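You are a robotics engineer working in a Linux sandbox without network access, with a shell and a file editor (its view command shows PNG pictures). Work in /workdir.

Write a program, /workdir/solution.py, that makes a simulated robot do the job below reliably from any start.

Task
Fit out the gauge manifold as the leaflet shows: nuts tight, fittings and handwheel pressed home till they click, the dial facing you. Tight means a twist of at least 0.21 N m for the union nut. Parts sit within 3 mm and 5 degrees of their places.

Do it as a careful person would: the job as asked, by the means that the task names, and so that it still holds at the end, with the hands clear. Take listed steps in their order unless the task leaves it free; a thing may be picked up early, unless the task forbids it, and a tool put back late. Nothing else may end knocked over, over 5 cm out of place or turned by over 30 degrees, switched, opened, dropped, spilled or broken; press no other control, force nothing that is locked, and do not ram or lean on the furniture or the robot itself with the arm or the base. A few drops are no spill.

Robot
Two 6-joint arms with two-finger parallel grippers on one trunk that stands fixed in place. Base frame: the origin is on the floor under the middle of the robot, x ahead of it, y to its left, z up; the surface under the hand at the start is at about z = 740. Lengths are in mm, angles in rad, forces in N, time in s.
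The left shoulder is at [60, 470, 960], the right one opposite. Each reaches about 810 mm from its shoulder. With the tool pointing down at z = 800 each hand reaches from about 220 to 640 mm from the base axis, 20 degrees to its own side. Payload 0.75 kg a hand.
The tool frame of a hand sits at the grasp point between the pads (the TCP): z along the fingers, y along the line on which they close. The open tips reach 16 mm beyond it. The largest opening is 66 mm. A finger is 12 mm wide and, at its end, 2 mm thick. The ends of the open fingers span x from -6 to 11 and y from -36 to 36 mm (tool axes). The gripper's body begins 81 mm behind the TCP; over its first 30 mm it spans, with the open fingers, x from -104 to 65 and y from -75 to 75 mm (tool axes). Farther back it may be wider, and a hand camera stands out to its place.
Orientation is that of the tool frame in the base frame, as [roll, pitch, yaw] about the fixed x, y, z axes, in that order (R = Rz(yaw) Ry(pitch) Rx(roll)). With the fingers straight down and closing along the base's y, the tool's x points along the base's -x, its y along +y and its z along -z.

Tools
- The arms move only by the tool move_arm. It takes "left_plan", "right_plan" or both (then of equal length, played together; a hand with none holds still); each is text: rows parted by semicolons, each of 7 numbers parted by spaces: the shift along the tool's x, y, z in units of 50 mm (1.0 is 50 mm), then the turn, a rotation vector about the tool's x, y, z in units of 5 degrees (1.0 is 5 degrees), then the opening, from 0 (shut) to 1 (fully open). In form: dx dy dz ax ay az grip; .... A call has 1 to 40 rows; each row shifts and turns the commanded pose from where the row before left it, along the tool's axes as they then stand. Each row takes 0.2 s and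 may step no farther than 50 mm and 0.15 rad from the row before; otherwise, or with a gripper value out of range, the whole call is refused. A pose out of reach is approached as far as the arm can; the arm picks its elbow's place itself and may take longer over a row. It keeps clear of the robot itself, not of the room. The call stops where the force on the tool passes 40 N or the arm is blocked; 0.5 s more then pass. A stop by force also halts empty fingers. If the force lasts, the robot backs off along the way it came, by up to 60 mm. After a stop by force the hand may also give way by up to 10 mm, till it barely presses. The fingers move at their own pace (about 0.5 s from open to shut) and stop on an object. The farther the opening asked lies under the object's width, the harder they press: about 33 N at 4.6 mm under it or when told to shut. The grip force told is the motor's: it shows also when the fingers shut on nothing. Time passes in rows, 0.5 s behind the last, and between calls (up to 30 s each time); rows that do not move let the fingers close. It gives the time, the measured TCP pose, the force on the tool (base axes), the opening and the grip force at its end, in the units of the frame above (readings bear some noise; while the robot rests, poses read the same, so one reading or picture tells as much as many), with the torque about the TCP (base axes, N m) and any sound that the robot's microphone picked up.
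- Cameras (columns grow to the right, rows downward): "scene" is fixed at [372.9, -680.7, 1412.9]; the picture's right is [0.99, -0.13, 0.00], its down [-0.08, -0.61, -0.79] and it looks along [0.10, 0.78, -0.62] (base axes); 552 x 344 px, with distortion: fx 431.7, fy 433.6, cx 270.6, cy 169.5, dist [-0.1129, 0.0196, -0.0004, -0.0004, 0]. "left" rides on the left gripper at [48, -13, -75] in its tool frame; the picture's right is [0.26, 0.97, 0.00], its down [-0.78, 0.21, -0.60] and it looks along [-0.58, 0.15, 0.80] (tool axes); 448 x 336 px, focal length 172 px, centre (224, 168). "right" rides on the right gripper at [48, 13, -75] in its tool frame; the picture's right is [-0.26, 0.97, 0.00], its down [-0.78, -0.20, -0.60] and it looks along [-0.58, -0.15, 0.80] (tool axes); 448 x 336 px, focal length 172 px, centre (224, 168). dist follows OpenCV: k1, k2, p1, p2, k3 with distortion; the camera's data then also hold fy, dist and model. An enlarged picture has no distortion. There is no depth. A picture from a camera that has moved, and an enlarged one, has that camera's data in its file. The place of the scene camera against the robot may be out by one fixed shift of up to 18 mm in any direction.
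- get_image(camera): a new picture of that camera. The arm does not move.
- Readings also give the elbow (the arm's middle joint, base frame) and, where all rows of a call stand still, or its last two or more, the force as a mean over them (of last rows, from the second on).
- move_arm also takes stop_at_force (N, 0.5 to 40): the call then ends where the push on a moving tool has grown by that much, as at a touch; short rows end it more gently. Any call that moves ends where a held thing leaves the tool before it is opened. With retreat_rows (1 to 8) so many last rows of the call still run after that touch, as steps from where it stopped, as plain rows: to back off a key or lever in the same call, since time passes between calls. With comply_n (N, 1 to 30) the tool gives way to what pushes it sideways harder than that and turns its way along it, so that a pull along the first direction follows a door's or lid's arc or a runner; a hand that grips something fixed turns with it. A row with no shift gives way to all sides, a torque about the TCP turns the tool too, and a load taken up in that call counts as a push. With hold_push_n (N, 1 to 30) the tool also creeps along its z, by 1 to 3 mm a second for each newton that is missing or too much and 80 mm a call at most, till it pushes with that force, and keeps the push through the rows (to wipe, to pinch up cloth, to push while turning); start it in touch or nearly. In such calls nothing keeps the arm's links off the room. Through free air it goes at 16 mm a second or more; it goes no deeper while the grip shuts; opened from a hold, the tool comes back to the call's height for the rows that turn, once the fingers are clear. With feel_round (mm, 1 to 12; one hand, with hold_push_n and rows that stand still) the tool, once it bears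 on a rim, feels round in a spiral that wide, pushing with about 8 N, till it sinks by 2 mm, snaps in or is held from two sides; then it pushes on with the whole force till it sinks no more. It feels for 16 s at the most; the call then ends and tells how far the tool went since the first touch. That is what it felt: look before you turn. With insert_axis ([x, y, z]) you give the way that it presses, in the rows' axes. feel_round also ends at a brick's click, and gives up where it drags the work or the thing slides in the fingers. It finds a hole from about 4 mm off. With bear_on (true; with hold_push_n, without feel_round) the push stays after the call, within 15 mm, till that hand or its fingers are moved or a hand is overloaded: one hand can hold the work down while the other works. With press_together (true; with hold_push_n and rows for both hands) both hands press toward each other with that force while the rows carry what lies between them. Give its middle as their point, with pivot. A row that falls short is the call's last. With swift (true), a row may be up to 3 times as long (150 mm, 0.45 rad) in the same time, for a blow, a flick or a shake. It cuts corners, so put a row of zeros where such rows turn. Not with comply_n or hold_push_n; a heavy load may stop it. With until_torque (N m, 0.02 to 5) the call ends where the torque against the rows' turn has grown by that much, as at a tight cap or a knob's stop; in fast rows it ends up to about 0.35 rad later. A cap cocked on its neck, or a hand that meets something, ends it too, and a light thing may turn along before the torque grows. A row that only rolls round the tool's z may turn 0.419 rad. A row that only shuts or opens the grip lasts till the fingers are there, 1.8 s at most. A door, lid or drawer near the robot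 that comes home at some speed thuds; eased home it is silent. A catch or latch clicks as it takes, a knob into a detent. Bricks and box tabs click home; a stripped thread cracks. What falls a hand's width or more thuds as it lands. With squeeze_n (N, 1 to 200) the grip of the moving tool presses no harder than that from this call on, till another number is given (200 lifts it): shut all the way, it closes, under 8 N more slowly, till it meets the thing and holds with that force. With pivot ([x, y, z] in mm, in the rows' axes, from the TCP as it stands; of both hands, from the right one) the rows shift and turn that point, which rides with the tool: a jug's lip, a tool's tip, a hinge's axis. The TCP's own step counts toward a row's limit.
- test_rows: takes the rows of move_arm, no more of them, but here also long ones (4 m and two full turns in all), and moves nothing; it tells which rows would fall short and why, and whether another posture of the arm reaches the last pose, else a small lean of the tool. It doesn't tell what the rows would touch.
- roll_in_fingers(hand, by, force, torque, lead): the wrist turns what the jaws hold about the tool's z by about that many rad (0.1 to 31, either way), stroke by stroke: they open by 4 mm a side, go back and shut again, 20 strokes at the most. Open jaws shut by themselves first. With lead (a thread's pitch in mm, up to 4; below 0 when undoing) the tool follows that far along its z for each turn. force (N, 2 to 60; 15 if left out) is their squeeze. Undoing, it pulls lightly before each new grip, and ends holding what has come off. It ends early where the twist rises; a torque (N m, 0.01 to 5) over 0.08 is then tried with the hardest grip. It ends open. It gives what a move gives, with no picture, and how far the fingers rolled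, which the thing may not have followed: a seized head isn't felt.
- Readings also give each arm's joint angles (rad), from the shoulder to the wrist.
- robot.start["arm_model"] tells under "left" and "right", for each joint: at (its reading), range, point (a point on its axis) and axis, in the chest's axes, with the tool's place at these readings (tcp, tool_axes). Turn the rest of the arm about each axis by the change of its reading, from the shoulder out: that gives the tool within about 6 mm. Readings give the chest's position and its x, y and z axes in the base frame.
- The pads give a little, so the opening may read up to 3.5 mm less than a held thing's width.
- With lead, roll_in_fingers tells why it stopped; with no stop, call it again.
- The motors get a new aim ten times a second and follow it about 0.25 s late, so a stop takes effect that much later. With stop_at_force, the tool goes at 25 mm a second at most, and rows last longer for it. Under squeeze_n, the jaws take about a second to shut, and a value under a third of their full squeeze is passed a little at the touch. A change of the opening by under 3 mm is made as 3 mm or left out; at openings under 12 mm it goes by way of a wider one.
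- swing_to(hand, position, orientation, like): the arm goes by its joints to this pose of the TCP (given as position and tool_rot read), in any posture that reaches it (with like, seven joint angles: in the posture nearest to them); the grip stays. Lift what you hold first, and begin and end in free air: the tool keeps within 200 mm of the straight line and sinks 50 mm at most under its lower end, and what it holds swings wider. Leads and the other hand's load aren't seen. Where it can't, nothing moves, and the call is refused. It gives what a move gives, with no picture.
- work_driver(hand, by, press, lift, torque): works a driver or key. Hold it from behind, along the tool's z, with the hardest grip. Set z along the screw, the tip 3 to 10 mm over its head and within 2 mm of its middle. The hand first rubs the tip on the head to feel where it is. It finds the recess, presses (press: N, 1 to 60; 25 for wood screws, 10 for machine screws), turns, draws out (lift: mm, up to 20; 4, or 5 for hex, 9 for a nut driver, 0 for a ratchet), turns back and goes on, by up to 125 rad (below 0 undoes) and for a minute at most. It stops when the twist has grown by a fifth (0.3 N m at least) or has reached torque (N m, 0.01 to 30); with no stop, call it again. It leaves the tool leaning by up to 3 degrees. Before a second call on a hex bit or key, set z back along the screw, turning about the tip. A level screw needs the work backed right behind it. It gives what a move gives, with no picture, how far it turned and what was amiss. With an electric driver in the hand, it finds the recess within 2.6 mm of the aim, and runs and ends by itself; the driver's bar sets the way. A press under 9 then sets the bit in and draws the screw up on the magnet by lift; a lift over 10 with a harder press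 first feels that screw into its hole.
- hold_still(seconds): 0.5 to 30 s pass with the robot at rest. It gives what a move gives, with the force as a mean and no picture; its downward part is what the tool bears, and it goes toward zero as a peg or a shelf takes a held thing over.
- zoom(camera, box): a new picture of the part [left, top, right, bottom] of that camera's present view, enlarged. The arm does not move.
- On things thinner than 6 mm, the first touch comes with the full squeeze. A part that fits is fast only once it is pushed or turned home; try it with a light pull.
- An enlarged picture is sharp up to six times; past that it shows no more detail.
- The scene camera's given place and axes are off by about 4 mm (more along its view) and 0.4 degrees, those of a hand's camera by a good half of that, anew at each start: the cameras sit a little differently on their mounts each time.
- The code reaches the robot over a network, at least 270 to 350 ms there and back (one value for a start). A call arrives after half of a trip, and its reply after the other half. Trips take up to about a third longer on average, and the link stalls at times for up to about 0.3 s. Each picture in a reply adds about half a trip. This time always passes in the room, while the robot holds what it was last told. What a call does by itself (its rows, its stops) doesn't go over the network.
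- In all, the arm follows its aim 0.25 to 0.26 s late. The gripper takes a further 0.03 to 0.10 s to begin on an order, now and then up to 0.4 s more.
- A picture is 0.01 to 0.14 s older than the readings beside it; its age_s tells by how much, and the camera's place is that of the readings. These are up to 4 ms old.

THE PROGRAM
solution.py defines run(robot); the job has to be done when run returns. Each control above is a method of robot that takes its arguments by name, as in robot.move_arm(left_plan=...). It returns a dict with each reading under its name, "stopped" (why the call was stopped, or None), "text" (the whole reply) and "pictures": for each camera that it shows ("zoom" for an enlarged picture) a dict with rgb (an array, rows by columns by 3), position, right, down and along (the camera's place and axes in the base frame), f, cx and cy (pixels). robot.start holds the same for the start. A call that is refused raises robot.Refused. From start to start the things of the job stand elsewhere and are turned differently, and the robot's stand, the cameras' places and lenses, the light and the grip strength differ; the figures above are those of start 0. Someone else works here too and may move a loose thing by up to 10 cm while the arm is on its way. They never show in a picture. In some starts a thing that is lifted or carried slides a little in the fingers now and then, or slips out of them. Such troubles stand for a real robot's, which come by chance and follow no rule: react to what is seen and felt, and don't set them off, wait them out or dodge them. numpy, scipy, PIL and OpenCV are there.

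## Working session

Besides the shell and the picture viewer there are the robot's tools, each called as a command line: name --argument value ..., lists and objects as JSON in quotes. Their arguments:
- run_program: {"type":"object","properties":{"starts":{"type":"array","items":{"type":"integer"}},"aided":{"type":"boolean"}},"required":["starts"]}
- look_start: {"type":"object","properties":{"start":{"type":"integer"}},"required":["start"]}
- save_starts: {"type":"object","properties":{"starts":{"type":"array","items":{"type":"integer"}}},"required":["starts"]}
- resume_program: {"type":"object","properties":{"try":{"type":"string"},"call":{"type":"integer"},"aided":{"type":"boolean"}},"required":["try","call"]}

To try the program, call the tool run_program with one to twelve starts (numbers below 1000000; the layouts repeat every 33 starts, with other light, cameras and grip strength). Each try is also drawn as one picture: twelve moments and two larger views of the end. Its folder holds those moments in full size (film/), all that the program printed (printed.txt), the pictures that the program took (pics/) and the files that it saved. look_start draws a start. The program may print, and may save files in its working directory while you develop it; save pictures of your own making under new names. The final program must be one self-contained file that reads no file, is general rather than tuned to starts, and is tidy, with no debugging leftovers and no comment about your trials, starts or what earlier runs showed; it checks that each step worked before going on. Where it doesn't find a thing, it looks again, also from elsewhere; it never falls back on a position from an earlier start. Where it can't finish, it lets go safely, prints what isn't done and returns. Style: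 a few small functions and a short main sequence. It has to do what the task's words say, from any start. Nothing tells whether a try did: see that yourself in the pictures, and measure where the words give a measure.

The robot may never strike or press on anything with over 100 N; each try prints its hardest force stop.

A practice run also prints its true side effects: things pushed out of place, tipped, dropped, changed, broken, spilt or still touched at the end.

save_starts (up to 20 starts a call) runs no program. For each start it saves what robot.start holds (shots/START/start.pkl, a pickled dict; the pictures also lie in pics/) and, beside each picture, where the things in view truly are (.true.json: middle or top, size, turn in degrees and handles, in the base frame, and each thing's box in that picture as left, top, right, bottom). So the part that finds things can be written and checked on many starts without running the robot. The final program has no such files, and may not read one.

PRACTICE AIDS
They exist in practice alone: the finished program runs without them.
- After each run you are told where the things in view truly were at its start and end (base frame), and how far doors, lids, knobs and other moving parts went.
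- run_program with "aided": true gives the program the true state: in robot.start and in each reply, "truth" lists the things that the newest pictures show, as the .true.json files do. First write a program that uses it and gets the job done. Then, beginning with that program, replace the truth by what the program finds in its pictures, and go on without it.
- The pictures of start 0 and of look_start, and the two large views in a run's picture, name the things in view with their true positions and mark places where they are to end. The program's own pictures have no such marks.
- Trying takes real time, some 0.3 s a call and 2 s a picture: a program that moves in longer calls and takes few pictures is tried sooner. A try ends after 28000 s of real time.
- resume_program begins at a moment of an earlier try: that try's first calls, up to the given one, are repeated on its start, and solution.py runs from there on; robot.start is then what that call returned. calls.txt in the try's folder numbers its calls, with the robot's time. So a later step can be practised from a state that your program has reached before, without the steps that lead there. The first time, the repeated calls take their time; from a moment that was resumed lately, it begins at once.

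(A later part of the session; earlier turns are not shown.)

```bash
cd /workdir/dev; cat src/40_cell.py
```

```text
# ---------------------------------------------------------------- the cell

COUNTS = {"ferrule": 4, "nut": 4, "handwheel": 1, **dict.fromkeys(SLOTS, 1)}
AREA = vec(-215, -420), vec(236, 245)


def undistorted(data):
    lens = np.array([[data["f"], 0, data["cx"]], [0, data.get("fy", data["f"]), data["cy"]], [0, 0, 1]])
    square = lens * [[1], [0], [1]] + [[0, 0, 0], [0, data["f"], data["cy"]], [0, 0, 0]]
    return dict(data, rgb=cv2.undistort(data["rgb"], lens, vec(*data.get("dist", [0] * 5)), None, square))


def on_bench(place):
    return (AREA[0] < place[:2]).all() and (place[:2] < AREA[1]).all()


def in_slot(kind):
    return upright([RACK_X, SLOTS[kind], 4.0])


class Cell:
    """Both arms and all that is known of the things on the bench."""

    def __init__(self, robot):
        self.robot = robot
        self.arms = [Arm(robot, "left"), Arm(robot, "right")]
        self.parts = [Part(kind, in_slot(kind)) for kind in SLOTS]
        self.lost = []
        self.active = None

    def solids(self, *but):
        held = [arm.held for arm in self.arms]
        return fixture_solids() + [s for part in self.parts if part not in (*but, *held) for s in part.solids()]

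    def obstacles(self, *but):
        """All solids, with the bench and the leaflet that leans behind the rack."""
        edge = max([215] + [part.foot[0] + 38 for part in self.parts if part.standing])
        leaflet = [solid(edge + 100 + 0.45 * z, -60, z, 280, 100, 400) for z in range(0, 280, 25)]
        return np.array(self.solids(*but) + leaflet + [solid(0, 0, -100, 0, 1000, 1000)])

    def spare(self, kind):
        return [part for part in self.parts if part.kind == kind and not part.fitted]

    def occupant(self, place):
        """The loose part that is on or over a place on the manifold, if any."""
        return next((part for part in self.parts if not part.fitted and part.middle[2] > 40
                     and np.hypot(*(part.middle - place)[:2]) < 22), None)

    def missing(self):
        return [kind for kind, count in COUNTS.items() if sum(part.kind == kind for part in self.parts) < count]

    def lose(self, part):
        self.parts.remove(part)
        self.lost.append(part)

    # Getting about.

    @staticmethod
    def parked(arm):
        waist = arm.calibration[3]
        return Pose(arm.shoulder + rot_z(waist) @ vec(200, -70 * arm.side, 20), attitude(np.degrees(waist), 0))

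    def travel(self, arm, goal, opening=None):
        """Take an arm to a pose, with the other one out of its way, setting its fingers before it comes down."""
        if self.active not in (None, arm):
            self.travel(self.active, self.parked(self.active))
        self.active = arm
        if arm.jolted:
            arm.reset_aim()
        over, down = route(arm, goal, self.obstacles(), opening)
        if opening not in (None, arm.opening):
            arm.drive(over)
            arm.grip(opening)
            over = []
        arm.drive(over + down)

    def views_of(self, arm, target, ways, ahead=0.3):
        """High tool poses, by yaw, tilt and distance, that have room and show the target clear of the fingers."""
        for yaw, tilt, distance in ways:
            R = attitude(arm.heading_to(target) + yaw * arm.side, tilt)
            view = Pose(target - R @ (distance * arm.eye.R @ unit(vec(0, -ahead, 1)) + arm.eye.p), R)
            view = arm.within_reach(view.shifted(UP * max(0, 160 - view.p[2])), 575)
            if np.isfinite(strain(arm, view)) and room_for(arm, row_of([view]), FULL_OPENING, self.obstacles()) > 6:
                yield view

    # Finding the manifold.

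    def overviews(self):
        """Pictures in the base frame: the scene camera's, then each hand's from several sides."""
        yield Picture(undistorted(self.robot.start["pictures"]["scene"]))
        yield Picture(undistorted(self.robot.get_image(camera="scene")["pictures"]["scene"]))
        for arm in self.arms:
            for yaw, tilt in ((-35, 0), (-60, 0), (-45, -20), (-10, 0), (0, 0)):
                arm.swing(Pose(self.parked(arm).p, attitude(yaw * arm.side, tilt)))
                yield arm.picture()

    def find_manifold(self):
        for arm in self.arms:
            arm.measure_mount()
            arm.place_in(upright([0, 0, 0]))
            arm.swing(self.parked(arm))
        manifold = next(filter(None, map(guess_manifold, self.overviews())), None)
        if not manifold:
            raise Failed("the manifold was not found")
        for arm in self.arms:
            arm.place_in(manifold)

    def calibrate(self, arm):
        """Let an arm learn where it stands from views of the manifold."""
        ways = (0, 5, 300), (-35, 15, 260), (0, 35, 250), (35, 15, 240), (15, -5, 220)
        for view in (view for y in (10, -15, -40) for view in self.views_of(arm, vec(20, y * arm.side, 30), ways)):
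            with suppress(Upset):
                self.travel(arm, view)
            if not arm.sightings and (better := guess_manifold(arm.picture(), 0)) and np.linalg.norm(better.p) < 150:
                arm.place_in(arm.manifold @ better)
            arm.sight(arm.picture(), self.solids())
            if len(arm.sightings) == len(ways):
                return
        raise Failed(f"the {arm.name} arm could not make out the manifold")

    # Finding the parts.

    def identify(self, arm, spot):
        """Look closely at a spot on the bench, and take note of the part that is there."""
        fallen = {part.kind for part in self.lost}
        pic, finds = arm.picture(spot, 85 if fallen & set(SLOTS) else 42), []
        for kind in COUNTS:
            for tilt in {0, *RESTS[kind]} if kind in fallen else [0] * (kind not in SLOTS):
                fit = (locate_lying if tilt % 180 else locate_standing)(pic, kind, tilt, spot, self.solids())
                part = Part(kind, fit.pose)
                if (fit.found >= 45 and convincing(kind, fit) and looks_right(pic, part) and on_bench(part.middle)
                        and clearance(part.pose @ hull_points(kind), fixture_solids()) > -3):
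                    finds.append((fit.merit, part))
        if finds:
            self.note(max(finds, key=lambda find: find[0])[1])

    def note(self, part):
        self.parts = [known for known in self.parts if known.fitted or known.kind != part.kind
                      or np.linalg.norm(known.middle - part.middle) > 13] + [part]
        self.lost = [gone for gone in self.lost if gone.kind in self.missing()]

    def scan(self, arm):
        """Take note of the parts in an arm's view that were not known."""
        pic, tried = arm.picture(), []
        arm.sight(pic, self.solids())
        for part in self.lost:
            for pose in [part.pose] + [in_slot(kind) for kind in SLOTS if kind == part.kind]:
                back = Part(part.kind, pose)
                if part in self.lost and pic.shows(pic.project(pose.p)) and self.look_at(arm, back):
                    self.note(back)
        for uv in strange_spots(pic, self.solids()):
            spot = pic.on_level(uv, 10)
            known = [s for part in self.parts for s in part.solids()] + tried
            if (self.missing() and on_bench(spot) and np.linalg.norm(spot - pic.pose.p) < 450
                    and distances(spot, known).min() > 9):
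                tried.append(solid(*spot[:2], 0, 20))
                self.identify(arm, spot)
        return pic

    def search(self):
        """Look over the bench, always where least has been seen, until no part is missing."""
        pic, solids = self.scan(self.active), self.solids()
        spots = lattice(*(np.arange(low, high, 18) for low, high in zip(*AREA)), [8])
        spots = spots[distances(spots, solids).min(1) > 6]
        last = self.lost[-1].foot if self.lost else vec(0, 0, 0)
        promise = np.exp(-np.linalg.norm(spots - last, axis=1) / (70 if self.lost else 250))
        views = [(arm, view) for arm in self.arms
                 for target in lattice([-120, 20, 170], arm.side * vec(160, 20, -110) - 30, [0])
                 for view in self.views_of(arm, target, [(-30, 0, 290), (30, 0, 290), (0, 25, 290)], 0.45)]
        seen = np.array([in_view(pic, view @ arm.eye, spots, solids) for arm, view in views])
        for _ in range(20):
            if not self.missing():
                return
            best = np.argmax(seen @ promise * [2 if arm is self.active else 1 for arm, _ in views])
            promise[seen[best]] *= 0.1
            seen[best] = False
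            arm, view = views[best]
            with suppress(Upset):
                self.travel(arm, view, FULL_OPENING)
                self.scan(arm)

    def inspect(self, arm, part):
        """Measure a part from where the arm is or else from where it shows best; tell whether it is there."""
        pic, points, solids = arm.picture(), part.pose @ hull_points(part.kind), self.solids(part)
        arm.sight(pic, self.solids())
        if self.look_at(arm, part):
            return True
        views = self.views_of(arm, part.middle, product((0, -40, 40, -80, 80), (0, 20, 40), [240]))
        if view := max(views, key=lambda view: in_view(pic, view @ arm.eye, points, solids).mean(), default=None):
            self.travel(arm, view, FULL_OPENING)
            arm.sight(arm.picture(), self.solids())
        return self.look_at(arm, part)

    def look_at(self, arm, part):
        """Measure a part that should be at about its known pose; tell whether it is there."""
        frame = part.pose @ upright(UP * 10)
        if part.standing and part.foot[2] > 2.5:
            spread = spread_in(frame, part.pose, [1, 1, 2], [2.5, 2.5, spin_doubt(part.kind, 5)])
        elif abs(part.pose.R[2, 2]) > 0.97:
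            spread = spread_in(frame, part.pose, [4, 4, 1], [0.7, 0.7, spin_doubt(part.kind)])
        else:
            spread = spread_in(upright(part.middle), part.pose, [5, 5, 2], [3, 3, 7])
        pic = arm.picture(part.middle, middle_of(part.kind)[2] + 20)
        fit = locate_part(pic, part.kind, [(part.pose, spread)], self.solids(part))
        if convincing(part.kind, fit):
            part.pose = fit.pose
            return True
        return False
```

```bash
cd /workdir/dev; cat src/45_plan.py
```

```text
# ---------------------------------------------------------------- planning

# Where each part is gripped: its width and the middle of that band; then heights for the fingertips with their costs.
GRIPS = {"ferrule": (16, 6, {6.5: 0, 8: 50}), "nut": (32, 9.2, {4: 0, 8: 6, 11: 12, 13: 18, 14.5: 60}),
         "handwheel": (32, 17.5, {8: 0, 12: 6, 16: 12, 19: 50}), "hose": (18, 46, {39: 0, 43: 6}),
         "vent": (25, 63, {54: 0, 60: 6}), "sensor": (30, 64, {53: 0, 62: 6, 74: 12}), "dial": (49, 71.3, {})}
CANTS = {0: 0, 8: 30, -8: 30, 14: 90, -14: 90}
FINGER_GAP, FINGER_EDGE = 4.5, vec(8, 0, TIP_Z)
COSTLY, FIRM_PUSH = 200.0, 28.0
STAND = solid(-320, 0, 0, 842, 500, 1000)


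def opening_for(kind):
    return GRIPS[kind][0] + 2 * FINGER_GAP


def side_hold(tilt, height, ahead=0.0):
    """The tool's pose in the frame of a round part, with its fingertips down to a height."""
    R, lean = attitude(0, tilt), np.sin(np.radians(tilt))
    return Pose(vec(ahead + 3.4 * lean, 0, height + 4.85 * abs(lean)) - R @ vec(PAD_X, 0, TIP_Z), R)


def centred_hold(R, height, depth):
    """The tool's pose with its fingertips so deep beyond a point on the part's axis."""
    return Pose(UP * height - R @ vec(PAD_X, 0, TIP_Z - depth), R)


def rim_hold(yaw, tilt):
    """The tool's pose in the dial's frame, with the pads on the rim of its case."""
    _, y, z = attitude(yaw, tilt).T
    across = unit(np.cross(z, [1, 0, 0]))
    across *= np.copysign(1, across @ y)
    return centred_hold(np.column_stack([np.cross(across, z), across, z]), GRIPS["dial"][1], 9)


@cache
def holds(kind, cant):
    """All ways to hold a kind of part with the hand so canted: their costs, and the tool's poses in its frame."""
    width, middle, heights = GRIPS[kind]
    if kind == "dial":
        ways = [(0, rim_hold(yaw, tilt)) for tilt in range(-136, 137, 4) for yaw in range(-180, 180, 8)]
    else:
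        ways = [(cost + 3 * abs(ahead), side_hold(tilt, height, ahead)) for height, cost in heights.items()
                for tilt in (*range(-66, 0, 6), *range(0, 70, 2)) for ahead in ((0, -3, 3) if tilt > 0 else (0,))]
        ways += [(3, centred_hold(attitude(0, tilt), middle, 3.5)) for tilt in range(72, 290, 6)]
    if kind in ("ferrule", "nut"):
        ways += [(40, centred_hold(turn(vec(a, 0, 0)), middle, 3.5)) for a in (-np.pi / 2, np.pi / 2)]
    higher_tip = vec(PAD_X, -np.sign(cant) * width / 2, TIP_Z)
    canted = Pose(higher_tip, turn(vec(np.radians(cant), 0, 0))) @ upright(-higher_tip)
    return np.array([cost + CANTS[cant] for cost, _ in ways]), row_of([pose @ canted for _, pose in ways])


def row_of(poses):
    return Pose(np.array([pose.p for pose in poses]), np.array([pose.R for pose in poses]))


def spun(kind, frame, hold):
    """Tool poses (hold, spin) for a row of holds, at all spins about the part's axis that make no difference."""
    spins = np.radians([0] if kind == "dial" else np.arange(0, 360, 5))
    return frame @ Pose(np.zeros(3), rot_z(spins)) @ hold[:, None]


def way_out(pose):
    """The steepest way up along which open fingers slide off what lies between them."""
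    closing = pose.R[..., 1]
    return unit(UP - closing * closing[..., 2:] + 1e-9)


def strain(arm, poses):
    """A cost for the arm's posture; infinite out of reach, near the joints' limits and with the tool too flat."""
    flat = Pose(poses.p.reshape(-1, 3), poses.R.reshape(-1, 3, 3))
    _, lean, _, twist, pitch, roll = np.abs(arm.joints_for(flat)).T
    stretch, tilt = arm.stretch(flat), np.degrees(np.arccos(np.clip(-flat.R[:, 2, 2], -1, 1)))
    leverage = 1 / np.sqrt(np.maximum(1 - (stretch / (UPPER_ARM + FOREARM)) ** 2, 1e-4))
    cost = 0.5 * tilt + 15 * np.abs(flat.R[:, 2, 1]) + 2 * twist + 2 * roll + 14 * np.maximum(0, leverage - 2.2)
    cost += 3 * sum((np.linalg.norm(flat.p - pose.p, axis=1) < 12) & ((flat.R * pose.R).sum((1, 2)) > 2.96)
                    for pose in arm.shunned) ** 2
    possible = (stretch < 600) & (tilt < 69) & (lean < 1.17) & (abs(pitch - 1.15) < 0.9) & (twist < 1.5) & (roll < 2.8)
    return np.where(possible, cost, np.inf).reshape(poses.p.shape[:-1])


def room_for(arm, poses, width, solids):
    """For a row of tool poses, the clearance of the fingers, or of the rest of the arm beyond a margin."""
    fingers, body = hand_points(round(width), arm.side)
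    joints = arm.joints_for(poses)
    forearm = arm.shoulder + np.linspace(*links(joints + arm.calibration[3:9])[0][2:4], 12, axis=1)
    hand, as_read = np.vstack([body, fingers[::6]]), forward(joints).shifted(SHOULDERS[arm.name])
    room = np.min([clearance(forearm, solids, 60) - 38, clearance(poses @ body, solids, 23) - 3,
                   clearance(as_read @ hand, [STAND]),
                   clearance(poses.shifted(SHOULDERS[arm.name] - arm.shoulder) @ hand, [STAND])], 0)
    if (free := room > -2).any():
        room[free] = np.minimum(room[free], clearance(poses[free] @ fingers, solids))
    return room


def best_spin(arm, kind, poses, costs, solids, limit):
    """The cost and pose of the best of these tool poses that has room and costs less than the limit."""
    best, order = (limit, None), np.argsort(costs)
    for some in np.split(order, [2, 10]):
        some = some[costs[some] < best[0]]
        if len(some):
            room = room_for(arm, poses[some], opening_for(kind), solids)
            if room.max() > 0:
                raised = poses[some].shifted(25 * way_out(poses[some]))
                room = np.minimum(room, room_for(arm, raised, opening_for(kind), solids))
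            total = np.where(room > 0, costs[some] + 2 * np.maximum(0, 4 - room) ** 2, np.inf)
            if total.min() < best[0]:
                best = total.min(), poses[some[total.argmin()]]
    return best


@dataclass
class Seat:
    """A place for a part: its pose there, how far over that it enters, and the most that it is pushed with."""
    pose: Pose
    entry: float = 0.0
    force: float = 2.0
    clicks: bool = False


@dataclass
class Carry:
    cost: float
    arm: Arm
    part: Part
    seat: Seat
    pick: Pose
    place: Pose


def cheapest(carries):
    return min(filter(None, carries), key=lambda carry: carry.cost, default=None)


def plan_canted(cell, part, seat, cant, limit, solids):
    """The cheapest carry with the hand canted by so many degrees to one side."""
    base, hold = holds(part.kind, cant)
    base, hold, best = base[base < limit], hold[base < limit], None
    if not len(base):
        return None
    picks, places = spun(part.kind, part.pose, hold), spun(part.kind, seat.pose, hold)
    ways = [(arm, strain(arm, picks), strain(arm, places)) for arm in cell.arms]
    bounds = np.array([base + first.min(1) + second.min(1) for _, first, second in ways])
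    for a, h in zip(*np.unravel_index(np.argsort(bounds, None), bounds.shape)):
        if bounds[a, h] >= limit:
            break
        arm, first, second = ways[a]
        taking, pick = best_spin(arm, part.kind, picks[h], first[h], solids, limit - base[h] - second[h].min())
        if pick:
            putting, place = best_spin(arm, part.kind, places[h], second[h], solids, limit - base[h] - taking)
            if place:
                best = Carry(base[h] + taking + putting, arm, part, seat, pick, place)
                limit = best.cost - 1
    return best


def plan_carry(cell, part, seat, limit=COSTLY, solids=None):
    """The cheapest way for one arm to take a part and put it on a seat, if any costs less than the limit."""
    solids, best = cell.obstacles(part) if solids is None else solids, None
    for cant in [0] if part.kind in SLOTS or seat.entry else CANTS:
        best = plan_canted(cell, part, seat, cant, best.cost - 1 if best else limit, solids) or best
    return best


def free_spots(cell, part):
    """Clear places on the bench, well apart; first come those before the manifold that both arms reach well."""
    spots = lattice(np.arange(-150, 41, 10), np.arange(-280, 220, 10), [0])
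    room = distances(spots + 5 * UP, cell.solids(part)).min(1) - middle_of(part.kind)[2]
    far = np.max([np.linalg.norm((spots - arm.shoulder)[:, :2], axis=1) for arm in cell.arms], 0)
    outlying = (spots[:, 0] > -80) | (abs(spots[:, 1] + 35) > 210)
    cost = np.where(room > 4, far.clip(540) - 8 * room.clip(None, 40) + 1000 * outlying, np.inf)
    found = []
    while not found or np.isfinite(cost.min()):
        found.append(spots[cost.argmin()])
        cost[np.linalg.norm(spots - found[-1], axis=1) < 70] = np.inf
    return found


def way_stations(cell, part, count=1):
    """For each of a part's rests, upright first, the seats where it can be put down to be taken anew."""
    spots = free_spots(cell, part)[:count]
    for tilt in RESTS[part.kind]:
        yield [Seat(resting(part.kind, tilt, heading, spot))
               for spot in spots for heading in range(0, 360, 30 if tilt % 180 else 360)]


def plan_removal(cell, part, *gone):
    """The cheapest way to take a part and hold it aloft, as if some other parts were gone."""
    aloft = Seat(Pose(part.foot * [0.5, 1, 1] + 130 * UP, part.pose.R))
    return plan_carry(cell, part, aloft, solids=cell.obstacles(part, *gone))


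def plan_detour(cell, parts, seat, stations):
    """The cheapest first carry by way of one of the stations, with the onward carry's cost added."""
    best = None
    for station in stations:
        onward = plan_carry(cell, Part(parts[0].kind, station.pose), seat, best.cost if best else COSTLY,
                            cell.obstacles(*parts[:1 if len(parts) == 1 else 0]))
        for part in parts if onward else []:
            if carry := plan_carry(cell, part, station, min(COSTLY, best.cost - onward.cost) if best else COSTLY):
                carry.cost += onward.cost
                best = carry
    return best


def plan_rescue(cell, kind, seat):
    """A carry for a small part that would be harder to get at once this seat is filled."""
    for part in cell.parts:
        if not part.fitted and part.kind not in SLOTS and np.hypot(*(part.foot - seat.pose.p)[:2]) < 150:
            station = next(way_stations(cell, part))[0]
            now = plan_carry(cell, part, station)
            later = np.vstack([cell.obstacles(part), Part(kind, seat.pose).solids()])
            if now and not plan_carry(cell, part, station, max(40, now.cost + 6), later):
                return part.kind == kind and plan_carry(cell, part, seat, now.cost + 25) or now
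    return None


def plan_staging(cell, parts, seat):
    """A carry to a way station from which the seat can be reached, or else to one where the part is better off."""
    parts = [part for part in parts if plan_removal(cell, part)]
    rests = list(way_stations(cell, parts[0])) if parts else []
    for stations in rests:
        if carry := plan_detour(cell, parts, seat, stations):
            return carry
    for stations in rests if parts and parts[0].kind not in SLOTS else []:
        if carry := cheapest(plan_carry(cell, part, station) for part in parts for station in stations
                             if station.pose.R[2, 2] > part.pose.R[2, 2] + 0.2
                             or np.linalg.norm(station.pose @ middle_of(part.kind) - part.middle) > 40):
            return carry
    return None


def plan_clearing(cell, part):
    """A carry that takes one of the fewest other parts away that keep the hands from this one."""
    near = [other for other in cell.parts
            if not other.fitted and other is not part and np.linalg.norm(other.middle - part.middle) < 190]
    for count in (1, 2, 3) if plan_removal(cell, part, *near) else ():
        ways = [(carry.cost + 30 * any(other.kind == "dial" for other in others), others)
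                for others in combinations(near, count) if (carry := plan_removal(cell, part, *others))]
        for other in (other for _, others in sorted(ways, key=lambda way: way[0]) for other in others):
            if carry := plan_staging(cell, [other], seat_for(other.kind)):
                return carry
    return None


def plan_next(cell, kind, seat):
    """The next carry toward filling a seat: straight there, to a way station, or of a part that is in the way."""
    spare, direct, occupant = cell.spare(kind), None, cell.occupant(seat.pose.p)
    if occupant:
        seat = seat if occupant in spare else next(way_stations(cell, occupant))[0]
        spare = [occupant]
    for part in spare:
        direct = plan_carry(cell, part, seat, direct.cost if direct else COSTLY) or direct
    if direct and (direct.cost < 50 or kind in SLOTS or occupant):
        return direct
    if direct:
        detour = plan_detour(cell, spare, seat, next(way_stations(cell, spare[0])))
        return detour if detour and detour.cost + 15 < direct.cost else direct
    carry = plan_staging(cell, spare, seat) or next(filter(None, (plan_clearing(cell, part) for part in spare)), None)
    if not carry:
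        raise Failed(f"no arm can get at the {spare[0].kind}")
    return carry


def seat_for(kind, port=None):
    """A part's seat on the manifold."""
    if kind == "handwheel":
        return Seat(upright([0, VALVE_Y, 49.5]), 12.5, 20, clicks=True)
    if kind in PORTS:
        return Seat(upright([0, PORTS[kind], 38.0]), 28.2, 8 if kind == "dial" else 15, clicks=True)
    height, entry, force = {"ferrule": (50.7, 5.3, 24), "nut": (51.7, 5.3, 6)}[kind]
    return Seat(upright([0, PORTS[port or "dial"], height]), entry, force)


def plan_press(cell, part, seat):
    """The arm and pose that best have the edge of the shut fingertips on the top of a part on its seat."""
    top, best = Pose(2 * middle_of(part.kind), np.eye(3)), (COSTLY, None, None)
    touches = row_of([top @ Pose(FINGER_EDGE, attitude(0, tilt).T).inv() for tilt in range(6, 60, 3)])
    poses = spun(None, seat.pose, touches)
    poses = Pose(poses.p.reshape(-1, 3), poses.R.reshape(-1, 3, 3))
    for arm in cell.arms:
        costs = strain(arm, poses)
        cost, pose = best_spin(arm, "ferrule", poses, costs, cell.obstacles(part), min(best[0], costs.min() + 15))
        best = (cost, arm, pose) if pose else best
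    if not best[1]:
        raise Failed(f"no arm can press on the {part.kind}")
    return best[1:]


def plan_strokes(cell, nut):
    """The arm, its hold on the nut and the first and last turn of that hold that screw the nut best."""
    solids, best = cell.obstacles(nut), (-np.inf, None)
    for arm in cell.arms:
        spins = np.radians(arm.heading_to(nut.foot) + np.arange(-85, 86, 5))
        for tilt in range(0, 48, 4):
            hold, run = side_hold(tilt, 4, -PAD_X * np.cos(np.radians(tilt)) ** 8), []
            poses = Pose(nut.foot, rot_z(spins)) @ hold
            free = (strain(arm, poses) < 21 + 0.5 * tilt) & (room_for(arm, poses, opening_for("nut"), solids) > 2)
            for spin, usable in zip(spins, free):
                run = run + [spin] if usable else []
                merit = min(5 * len(run), 175) - 2.5 * tilt
                if len(run) > 6 and merit > best[0]:
                    best = merit, (arm, hold, run[-1], run[0])
    if not best[1]:
        raise Failed("no arm can turn the nut")
    return best[1]


def path_room(arm, path, solids, width):
    """The least clearance along a path of joint angles."""
    poses = arm.tool_at(np.array(path))
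    room = room_for(arm, poses, width, solids).min()
    return min(room, clearance(poses @ arm.grasp @ hull_points(arm.held.kind), solids).min()) if arm.held else room


def route(arm, goal, solids, opening):
    """Joint angles that lead up and across, and then down to the goal, as low as leaves good room."""
    start, best = arm.pose, (-1.0, None)
    width = max(arm.width, arm.opening)
    cramped = min(0, path_room(arm, [arm.q], solids, width))
    for height, slant in product(range(0, 290, 20), (0, 0.4)):
        over = [pose.shifted(max(height - pose.p[2], rise) * (UP - slant * unit((pose.p - arm.shoulder) * [1, 1, 0])))
                for pose, rise in ((start, 0), (goal, 10))]
        over = [arm.within_reach(pose, 601) for pose in over]
        across = by_joints(*map(arm.joints_for, over))
        up, down = arm.straight(over[0], 25), arm.straight(goal, 10, over[1])
        room = min(path_room(arm, up, solids, width) + 3 - cramped, 0.6 * (path_room(arm, across, solids, width) - 6),
                   path_room(arm, across[-1:] + down, solids, opening or width) + 3) - 2 * slant
        if room > best[0] + 1:
            best = room, (up + across, down)
        if room > 7:
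            break
    if not best[1]:
        raise Upset("there is no free way")
    return best[1]
```

```bash
cd /workdir/dev; cat src/10_geometry.py; cat xh.py xt.py
```

```text
"""Fit out the gauge manifold: ferrules, union nuts, fittings, handwheel.

All places are in the manifold's frame (mm): the origin is on the bench under
the bar, x runs across it away from the robot, y along it and z up.  Each arm
calibrates itself in that frame from its own camera's pictures of the manifold.
"""
from contextlib import suppress
from dataclasses import dataclass
from functools import cache
from itertools import combinations, product

import cv2
import numpy as np
from scipy.ndimage import gaussian_filter1d
from scipy.spatial.transform import Rotation

UP = np.array([0.0, 0.0, 1.0])
BENCH_Z = 740.0

# The manifold and its rack.
PORTS = {"dial": 120.0, "sensor": 54.0, "vent": -12.0, "hose": -78.0}
PORT_TOP, VALVE_Y, STEM_TOP = 56.0, -140.0, 62.0
FEET_Y = (87.0, -111.0)
RACK_X = 110.0
SLOTS = {"vent": -110.0, "dial": -40.0, "hose": 30.0, "sensor": 100.0}

# Each part as slices from its foot up: from, to, half sizes in x and y, radius.
SHAPES = {
    "ferrule": [(0, 12, 0, 0, 8)],
    "nut": [(0, 18.5, 0, 0, 16)],
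    "handwheel": [(0, 14, 0, 0, 8), (14, 24, 0, 0, 16.5)],
    "hose": [(0, 40, 0, 0, 6), (40, 52, 0, 0, 9), (52, 78, 0, 0, 7)],
    "vent": [(0, 40, 0, 0, 6), (40, 56, 0, 0, 11), (56, 70, 0, 0, 12.5)],
    "sensor": [(0, 40, 0, 0, 6), (40, 88, 0, 0, 15), (88, 96, 0, 0, 6)],
    "dial": [(0, 47, 0, 0, 7), (54, 89, 11, 24.5, 0), (47, 96, 11, 17, 0)],
}

# The arms.
UPPER_ARM, FOREARM, HAND, ELBOW_BEND = 305.87, 300.0, 199.8, 0.196
SHOULDERS = {"left": np.array([60.0, 470.0, 960.0]), "right": np.array([60.0, -470.0, 960.0])}
FULL_OPENING = 66.0
PAD_X, TIP_Z = 3.15, 16.0


class Failed(Exception):
    """A step could not be done."""


class Upset(Failed):
    """A move did not go as planned, but the step may be tried again."""


# ---------------------------------------------------------------- geometry

def vec(*values):
    return np.array(values, float)


def unit(v):
    return v / np.linalg.norm(v, axis=-1, keepdims=True)


def rot_z(a):
    c, s, o = np.cos(a), np.sin(a), 0.0 * a
    return np.array([[c, s, o], [-s, c, o], [o, o, o + 1]]).T


def rot_y(a):
    c, s, o = np.cos(a), np.sin(a), 0.0 * a
    return np.array([[c, o, -s], [o, o + 1, o], [s, o, c]]).T


def turn(rotvec):
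    return Rotation.from_rotvec(rotvec).as_matrix()


def rotvec(R):
    return Rotation.from_matrix(R).as_rotvec()


def attitude(yaw, tilt):
    """Tool axes: fingers down, leaning `tilt` degrees toward the heading `yaw`."""
    return rot_z(np.radians(yaw)) @ rot_y(np.pi - np.radians(tilt))


@dataclass
class Pose:
    """A place and axes, or a row of such."""
    p: np.ndarray
    R: np.ndarray

    def __matmul__(self, other):
        if isinstance(other, Pose):
            return Pose(self.p + (self.R @ other.p[..., None])[..., 0], self.R @ other.R)
        return (self.p[:, None] if self.p.ndim > 1 else self.p) + np.asarray(other, float) @ self.R.swapaxes(-1, -2)

    def __getitem__(self, which):
        return Pose(self.p[which], self.R[which])

    def inv(self):
        return Pose(-self.R.T @ self.p, self.R.T)

    def shifted(self, by):
        return Pose(self.p + by, self.R)

    def nudged(self, step):
        """Shifted by step[:3] and turned about its own origin by step[3:]."""
        return Pose(self.p + step[:3], turn(step[3:]) @ self.R)

    def minus(self, other):
        return np.r_[self.p - other.p, rotvec(self.R @ other.R.T)]

    def swung(self, centre, angle):
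        """Turned about the upright line through `centre`."""
        Q = rot_z(angle)
        return Pose(centre + Q @ (self.p - centre), Q @ self.R)


def upright(p, yaw=0.0):
    return Pose(np.array(p, float), rot_z(yaw))


def links(q):
    """Joint points, joint axes and tool pose, measured from the shoulder, for joint angles or a row of such."""
    q = q.T
    waist = rot_z(q[0])
    fore = waist @ rot_y(q[1] + q[2])
    rolled = fore @ rot_z(q[3])
    R = rolled @ rot_y(q[4]) @ rot_z(q[5])
    elbow = UPPER_ARM * (waist @ rot_y(q[1] + ELBOW_BEND))[..., 2]
    wrist = elbow + FOREARM * fore[..., 2]
    points = np.array([0 * elbow, 0 * elbow, elbow, wrist, wrist, wrist])
    axes = np.array([waist[..., 2], waist[..., 1], waist[..., 1], fore[..., 2], rolled[..., 1], R[..., 2]])
    return points, axes, Pose(wrist + HAND * R[..., 2], R)


def forward(q):
    return links(q)[2]


def inverse(pose):
    """Joint angles for a tool pose measured from the shoulder."""
    x, y, z = (pose.p - HAND * pose.R[..., 2]).T
    cosine = (x * x + y * y + z * z - UPPER_ARM ** 2 - FOREARM ** 2) / (2 * UPPER_ARM * FOREARM)
    bend = np.arccos(np.clip(cosine, -1, 1))
    lean = np.arctan2(np.hypot(x, y), z) - np.arctan2(FOREARM * np.sin(bend), UPPER_ARM + FOREARM * np.cos(bend))
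    waist = np.arctan2(y, x)
    W = (rot_y(-lean - bend) @ rot_z(-waist) @ pose.R).T
    return vec(waist, lean - ELBOW_BEND, bend + ELBOW_BEND, np.arctan2(W[2, 1], W[2, 0]),
               np.arccos(np.clip(W[2, 2], -1, 1)), np.arctan2(W[1, 2], -W[0, 2])).T


def jacobian(q, point):
    """How a point riding on the tool shifts, and the tool turns, with each joint."""
    points, axes, _ = links(q)
    return np.vstack([np.cross(axes, point - points).T, axes.T])


def solid(x, y, z0, z1, half_x=0.0, half_y=0.0, radius=0.0):
    """An upright box, cylinder or rounded box."""
    return vec(x, y, z0, z1, half_x, half_y, radius)


def beyond(a, b):
    """Signed distance to a corner, from those to its two faces."""
    return np.where((a > 0) & (b > 0), np.sqrt(a * a + b * b), np.maximum(a, b))


def distances(points, solids):
    """Signed distance from each point to each solid."""
    s, p = np.asarray(solids), points[..., None, :]
    side = beyond(np.abs(p[..., 0] - s[:, 0]) - s[:, 4], np.abs(p[..., 1] - s[:, 1]) - s[:, 5]) - s[:, 6]
    return beyond(side, np.maximum(s[:, 2] - p[..., 2], p[..., 2] - s[:, 3]))


def clearance(points, solids, enough=20.0):
    """The least distance from a cloud of points, or from each of several, to the solids, up to `enough`."""
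    s, corners = np.asarray(solids), points.reshape(-1, 3)
    half = s[:, 4:6] + s[:, 6:] + enough
    near = ((np.c_[s[:, :2] - half, s[:, 2] - enough] < corners.max(0))
            & (np.c_[s[:, :2] + half, s[:, 3] + enough] > corners.min(0))).all(1)
    return distances(points, s[near]).min((-2, -1), initial=enough)


def hidden(eye, points, solids):
    """Which points have a solid's bounding box between them and the eye."""
    s = np.asarray(solids)
    half = s[:, 4:6] + 0.9 * s[:, 6:] - 0.5
    low, high = np.c_[s[:, :2] - half, s[:, 2] + 0.5], np.c_[s[:, :2] + half, s[:, 3] - 0.5]
    start, way = points[:, None], (eye - points)[:, None] + 1e-9
    a, b = (low - start) / way, (high - start) / way
    enter, leave = np.minimum(a, b).max(-1), np.maximum(a, b).min(-1)
    return ((enter < leave) & (leave > 0) & (enter < 1)).any(1)


def fixture_solids():
    solids = [solid(0, -4.7, 10, 38, 18.5, 164), solid(0, 172, 10, 38, 15, 14),
              solid(0, VALVE_Y, 38, 50, radius=13), solid(0, VALVE_Y, 50, STEM_TOP, radius=4),
              solid(RACK_X, -5, 0, 25, 15, 130), solid(RACK_X, -5, 0, 6.5, 15, 148)]
    solids += [solid(0, y, 0, 10.5, 39, 10.5) for y in FEET_Y]
    solids += [solid(x, y, 10, 13.7, radius=5.8) for x in (-31, 31) for y in FEET_Y]
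    return solids + [solid(0, y, 38, PORT_TOP, radius=12.5) for y in PORTS.values()]


@dataclass(eq=False)
class Part:
    """A part, with its frame at the middle of its foot and z along its axis."""
    kind: str
    pose: Pose
    fitted: bool = False

    @property
    def foot(self):
        return self.pose.p

    @property
    def standing(self):
        return self.pose.R[2, 2] > 0.97

    @property
    def middle(self):
        return self.pose @ middle_of(self.kind)

    def solids(self):
        solids, square = [], abs(self.pose.R[0, 0]) > 0.98
        for z0, z1, half_x, half_y, radius in SHAPES[self.kind]:
            if self.standing:
                x, y, _ = self.pose @ (UP * (z0 + z1) / 2)
                size = (half_x, half_y, radius) if square else (0, 0, np.hypot(half_x, half_y) + radius)
                solids.append(solid(x, y, self.foot[2] + z0, self.foot[2] + z1, *size))
            else:
                thick = radius + half_x
                spine = lattice([0], np.linspace(-1, 1, 3 if half_y else 1) * max(half_y - thick, 0),
                                np.linspace(z0 + 4, z1 - 4, int((z1 - z0) / 10) + 1))
                solids += [solid(x, y, 0, z + thick, radius=thick) for x, y, z in self.pose @ spine]
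        return solids


def middle_of(kind):
    return UP * SHAPES[kind][-1][1] / 2


def ring(z, radius, count):
    a = np.arange(count) * 2 * np.pi / count
    return np.c_[radius * np.cos(a), radius * np.sin(a), np.full(count, z)]


@cache
def hull_points(kind):
    return np.concatenate([ring(z, radius, 10) if radius else lattice([-half_x, half_x], [-half_y, 0, half_y], [z])
                           for z0, z1, half_x, half_y, radius in SHAPES[kind] for z in np.linspace(z0, z1, 3)])


def finger_corners(width, side):
    """Cross-sections (level, corner, xyz) of one finger in the tool frame."""
    levels = [(TIP_Z, -1.7, 8.0, 0.0, 2.4), (-32, -20, 18.5, 4.7, 23), (-48, -29, 30, 6, 26), (-72, -20, 21, 6, 27)]
    return np.array([[(x, side * (width / 2 + y), z) for x, y in ((x0, y0), (x1, y0), (x1, y1), (x0, y1))]
                     for z, x0, x1, y0, y1 in levels])


def lattice(xs, ys, zs):
    return np.stack(np.meshgrid(xs, ys, zs), -1).reshape(-1, 3).astype(float)


@cache
def hand_points(width, side):
    """Points on the fingers, and on the gripper's body and camera, in the tool frame."""
    fingers = []
    for corners in (finger_corners(width, 1), finger_corners(width, -1)):
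        rings = np.concatenate([np.linspace(a, b, count)[:-1] for a, b, count in zip(corners, corners[1:], (10, 4, 4))])
        fingers.append(np.linspace(rings, np.roll(rings, 1, 1), 4)[:-1].reshape(-1, 3))
    across, camera = np.linspace(-75, 75, 13), -side * vec(2, 13, 24)
    body = [lattice([-18, 0, 18], across, [-75]), lattice([-26, 26], across, [-97]),
            lattice(np.linspace(-102, -38, 6), np.linspace(-24, 24, 5), [-94]),
            lattice([-104], [-24, 0, 24], [-108, -122, -136]),
            lattice([55], camera, [-71]), lattice([43, 67], camera, [-83]),
            lattice([33], [-25, 0, 25], np.arange(-112, -215, -12))]
    return np.concatenate(fingers), np.concatenate(body)
import pickle
np.set_printoptions(precision=2,suppress=True,linewidth=170)
LOG=[]
def keep(tag,**k): LOG.append(dict(tag=tag,**k))
def dump(): pickle.dump(LOG,open('log.pkl','wb'))
def plain(pic): return dict(rgb=pic.rgb.astype(np.uint8),f=pic.f,centre=pic.centre,p=pic.pose.p,R=pic.pose.R,covered=pic.covered)
def true_parts(truth,M=None):
    if M is None:
        d=[t for t in truth if t['name']=='dial gauge'][0]; M=vec(*d['centre'][:2],740)+[-110,40,0]
    return M,[(t['name'],vec(*t['centre'])-M,t['yaw'],t['tilt']) for t in truth]
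class Spy:
    """logs every call"""
    def __init__(s,robot):
        s._r=robot; s.start=robot.start; s.Refused=robot.Refused; s.n=0; s.f=open('spy.txt','w'); s.calls=[]; s.truth=None
    def __getattr__(s,name):
        fn=getattr(s._r,name)
        def call(**k):
            r=fn(**k); s.n+=1
            if r.get('truth'): s.truth=r['truth']
            s.calls.append((name,k,{a:b for a,b in r.items() if a not in('pictures','truth','arm_model')}))
            short={a:(b if not a.endswith('_plan') else '%d rows'%(b.count(';')+1)) for a,b in k.items()}
            s.f.write(f'#{s.n} {name} {short}\n'+(r['text']+'\n' if name not in('zoom','get_image') else '')); s.f.flush()
            return r
        return call
    def note(s,*a): s.f.write('>> '+' '.join(str(x) for x in a)+'\n'); s.f.flush()
    def save(s): pickle.dump(s.calls,open('calls.pkl','wb'))
_drive=Arm.drive
def drive(s,path,*a,**k):
    r=_drive(s,path,*a,**k)
    s.robot.note('goal',np.degrees(path[-1]),'miss',np.degrees(s.q-path[-1]),'read-aim',np.degrees(s.q-s.aim),'sense',s.sense.astype(int),'reach %.0f'%np.linalg.norm(links(s.aim)[0][3]))
    return r
Arm.drive=drive
# dev harness for full runs
import os,functools,time,traceback
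os.makedirs('looks',exist_ok=True); LOGF=open('log.txt','w'); T0=time.time()
def say(*a):
    s=' '.join(str(x) for x in a); LOGF.write(f'#{SPY.n} {s}\n'); LOGF.flush(); SPY.note(s)
def r1(v): return str(np.round(v,1).tolist()).replace(' ','')
def tilt_of(R): return np.degrees(np.arccos(np.clip(R[2,2],-1,1)))
def extra(a): return ' '.join(l for l in a.reply['text'].split('\n') if not l.startswith(('left','right','chest','t:','stops so')))
def wrap(owner,name,after=None,before=None):
    f=getattr(owner,name) if owner else globals()[name]
    @functools.wraps(f)
    def g(*a,**k):
        if before: before(*a,**k)
        r=f(*a,**k)
        if after: after(r,*a,**k)
        return r
    setattr(owner,name,g) if owner else globals().__setitem__(name,g)
_init=Failed.__init__
def finit(s,*a): _init(s,*a); say('!!',type(s).__name__,*a)
Failed.__init__=finit
LAST={}
def packed(pic): return dict(plain(pic),rgb=cv2.imencode('.jpg',pic.rgb.astype(np.uint8),[cv2.IMWRITE_JPEG_QUALITY,97])[1],covered=cv2.imencode('.png',pic.covered)[1])
def after_locate(f,pic,kind,guesses,solids=None):
    LAST.update(f=f,pic=pic,kind=kind,prior=guesses[0][0],guesses=guesses,solids=solids)
    if 'all' in LAST: LAST['all'].append((f,kind))
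wrap(None,'locate_part',after_locate)
def shot(tag):
    f,pic,kind=LAST['f'],LAST['pic'],LAST['kind']; im=(255*(pic.rgb[...,::-1]/255.)**0.8).astype(np.uint8).copy()
    e=part_edges(kind,f.pose.inv()@pic.pose.p); uv=pic.project(f.pose@e[:,0])
    for u,v in uv[pic.shows(uv)]: cv2.circle(im,(int(u*16),int(v*16)),16,(0,255,0),-1,cv2.LINE_AA,4)
    im=cv2.rotate(im,cv2.ROTATE_180); cv2.putText(im,f'{SPY.n} {tag} {kind} {f.found} {f.share:.2f}',(3,20),0,0.7,(0,255,255),2); cv2.imwrite(f'looks/{SPY.n:04d}_{tag}_{kind}.jpg',im)
    pickle.dump(dict(pic=packed(pic),kind=kind,guesses=[(g.p,g.R,s) for g,s in LAST['guesses']],solids=LAST['solids'],fit=(f.pose.p,f.pose.R)),open(f'looks/{SPY.n:04d}_{tag}_{kind}.pkl','wb'))
    return f'{kind} n{f.found} s{f.share:.2f}'
wrap(Cell,'look_at',lambda r,c,a,p:say('look',shot('look'),r,'at',r1(LAST['f'].pose.p),'moved',r1(LAST['f'].pose.p-LAST['prior'].p),'tilt %.1f'%tilt_of(LAST['f'].pose.R),'yaw %.1f'%np.degrees(np.arctan2(*LAST['f'].pose.R[1::-1,0])) if p.kind=='dial' else ''))
wrap(Arm,'look_in_hand',lambda r,a:say('hand',shot('hand'),'moved(tool)',r1(a.pose.R.T@(LAST['f'].pose.p-LAST['prior'].p)),r1(np.degrees(a.pose.R.T@LAST['f'].pose.minus(LAST['prior'])[3:])),'w',a.width))
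def after_identify(r,c,a,spot):
    LAST['f'],LAST['kind']=max(LAST.pop('all'),key=lambda x:x[0].merit); say('spot',r1(spot[:2]),shot('spot'),r1(LAST['f'].pose.p),'tilt %.0f'%tilt_of(LAST['f'].pose.R),'missing',c.missing())
wrap(Cell,'identify',after_identify,lambda *a:LAST.update(all=[]))
wrap(Cell,'search',lambda r,c:say('searched',' '.join(p.kind[0]+'%.0f,%.0f'%tuple(p.foot[:2]) for p in c.parts if not p.fitted),'missing',c.missing()))
wrap(Cell,'calibrate',lambda r,c,a:say('calibrated',a.name,r1(np.degrees(a.calibration[3:9]))))
wrap(Arm,'measure_mount',lambda r,a:r or say('!! mount not measured',a.name))
def after_sight(f,a,pic,solids):
    SPY.note('sight',f and (f.found,round(f.share,2),r1(f.pose.minus(LAST['cam'])[:3]),r1(np.degrees(f.pose.minus(LAST['cam'])[3:]))))
    pickle.dump(dict(pic=packed(pic),solids=solids,ok=bool(f)),open(f'looks/{SPY.n:04d}_wide.pkl','wb'))
wrap(Arm,'sight',after_sight,lambda a,pic,s:LAST.update(cam=pic.pose))
wrap(None,'carry_out',lambda r,c,k:say('carried',r),lambda c,k:say('CARRY',k.part.kind,r1(k.part.foot),'tilt %.0f'%tilt_of(k.part.pose.R),k.arm.name,'cost %.0f cant %.0f tool %.0f/%.0f reach %.0f/%.0f'%(k.cost,np.degrees(np.arcsin(k.pick.R[2,1])),180-tilt_of(k.pick.R),180-tilt_of(k.place.R),k.arm.stretch(k.pick),k.arm.stretch(k.place)),'to',r1(k.seat.pose.p)))
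PRESS=[]
wrap(Arm,'press',lambda h,a,g,pt,f,sink=1.0:PRESS.append('%.1f@%.0f/%.1f%s'%(h,f,np.hypot(*(a.pose@pt-g@pt)[:2]),'!'+extra(a) if extra(a) else '')))
def flush(tag):
    say(tag,' '.join(PRESS)); PRESS.clear()
wrap(None,'push_home',lambda r,a,g,p,s,l:flush(f'push {r}')); wrap(None,'draw_out',lambda r,*a:flush('draw'))
wrap(None,'recover',None,lambda c:flush('recover'))
N0=[0]
wrap(Arm,'settle',lambda m,a,g,p,t:(say if np.hypot(*m[:2])>t else SPY.note)('settle',SPY.n-N0[0],r1(m)),lambda *a:N0.__setitem__(0,SPY.n))
TW=[]; _tw=Arm.twist.fget
def tw(a): v=_tw(a); TW.append('%.0f'%(100*v)); return v
Arm.twist=property(tw)
def after_stroke(r,a,nut,span,tw): (say if TW or r<span-5 else SPY.note)('stroke',a.name,'%.0f/%.0f'%(r,span),is_tight(tw),'w',a.width,' '.join(TW),extra(a)[:60]); TW.clear()
wrap(None,'turn_stroke',after_stroke)
def flat(x):
    if isinstance(x,Pose): return ('Pose',x.p,x.R)
    if isinstance(x,Part): return ('Part',x.kind,flat(x.pose),x.fitted)
    if isinstance(x,list): return [flat(y) for y in x]
    if isinstance(x,tuple): return ('T',[flat(y) for y in x])
    if isinstance(x,dict): return {k:v for k,v in x.items() if k not in('pictures','truth')}
    return x
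def un(x):
    if isinstance(x,list): return [un(y) for y in x]
    if isinstance(x,tuple): return Pose(*x[1:]) if x[0]=='Pose' else Part(x[1],un(x[2]),x[3]) if x[0]=='Part' else tuple(un(x[1]))
    return x
def checkpoint(c,kind,port):
    k=STEPS.index((kind,port)); say('STEP',k,kind,port,'real %.0fs'%(time.time()-T0))
    pickle.dump(dict(n=SPY.n,k=k,parts=flat(c.parts),lost=flat(c.lost),active=c.active.name,arms=[{k:flat(v) for k,v in vars(a).items() if k!='robot'} for a in c.arms],views={k:dict(v,rgb=np.zeros_like(v['rgb'][...,:1])) for k,v in SPY.start['pictures'].items()}),open(f'ck_{k}.pkl','wb'))
wrap(None,'do_step',None,checkpoint)
def restore(path):
    d=pickle.load(open(path,'rb')); SPY.start=dict(SPY.start,pictures=d['views']); SPY.n=d['n']
    c=Cell.__new__(Cell); c.robot=SPY; c.parts=un(d['parts']); c.lost=un(d['lost']); c.arms=[]
    for v in d['arms']:
        a=Arm.__new__(Arm); vars(a).update({k:un(x) for k,x in v.items()}); a.robot=SPY; c.arms.append(a)
    c.active=next(a for a in c.arms if a.name==d['active']); return c,d['k']
_run=run
def run(robot):
    global SPY
    SPY=Spy(robot)
    try:
        if 'RESUME' in globals():
            c,k=restore(RESUME[0])
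            for step in STEPS[k:RESUME[1]]: do_step(c,*step)
            withdraw(c)
        else: _run(SPY)
    except Exception: say(traceback.format_exc()); print(traceback.format_exc()[-300:])
    say('END real %.0fs'%(time.time()-T0))

wrap(None,'plan_press',lambda r,c,p,s:say('PRESS',r[0].name,'tool %.0f reach %.0f'%(180-tilt_of(r[1].R),r[0].stretch(r[1]))))
wrap(None,'plan_strokes',lambda r,c,n:say('SCREW',r[0].name,'tool %.0f span %.0f'%(180-tilt_of(r[1].R),np.degrees(r[2]-r[3]))))
def after_reset(r,a): say('reset',a.name,'held' if a.held else '',r1(a.pose.p-LAST['before'].p),'w',a.width,extra(a)[:80])
wrap(Arm,'reset_aim',after_reset,lambda a:LAST.update(before=a.pose))
```

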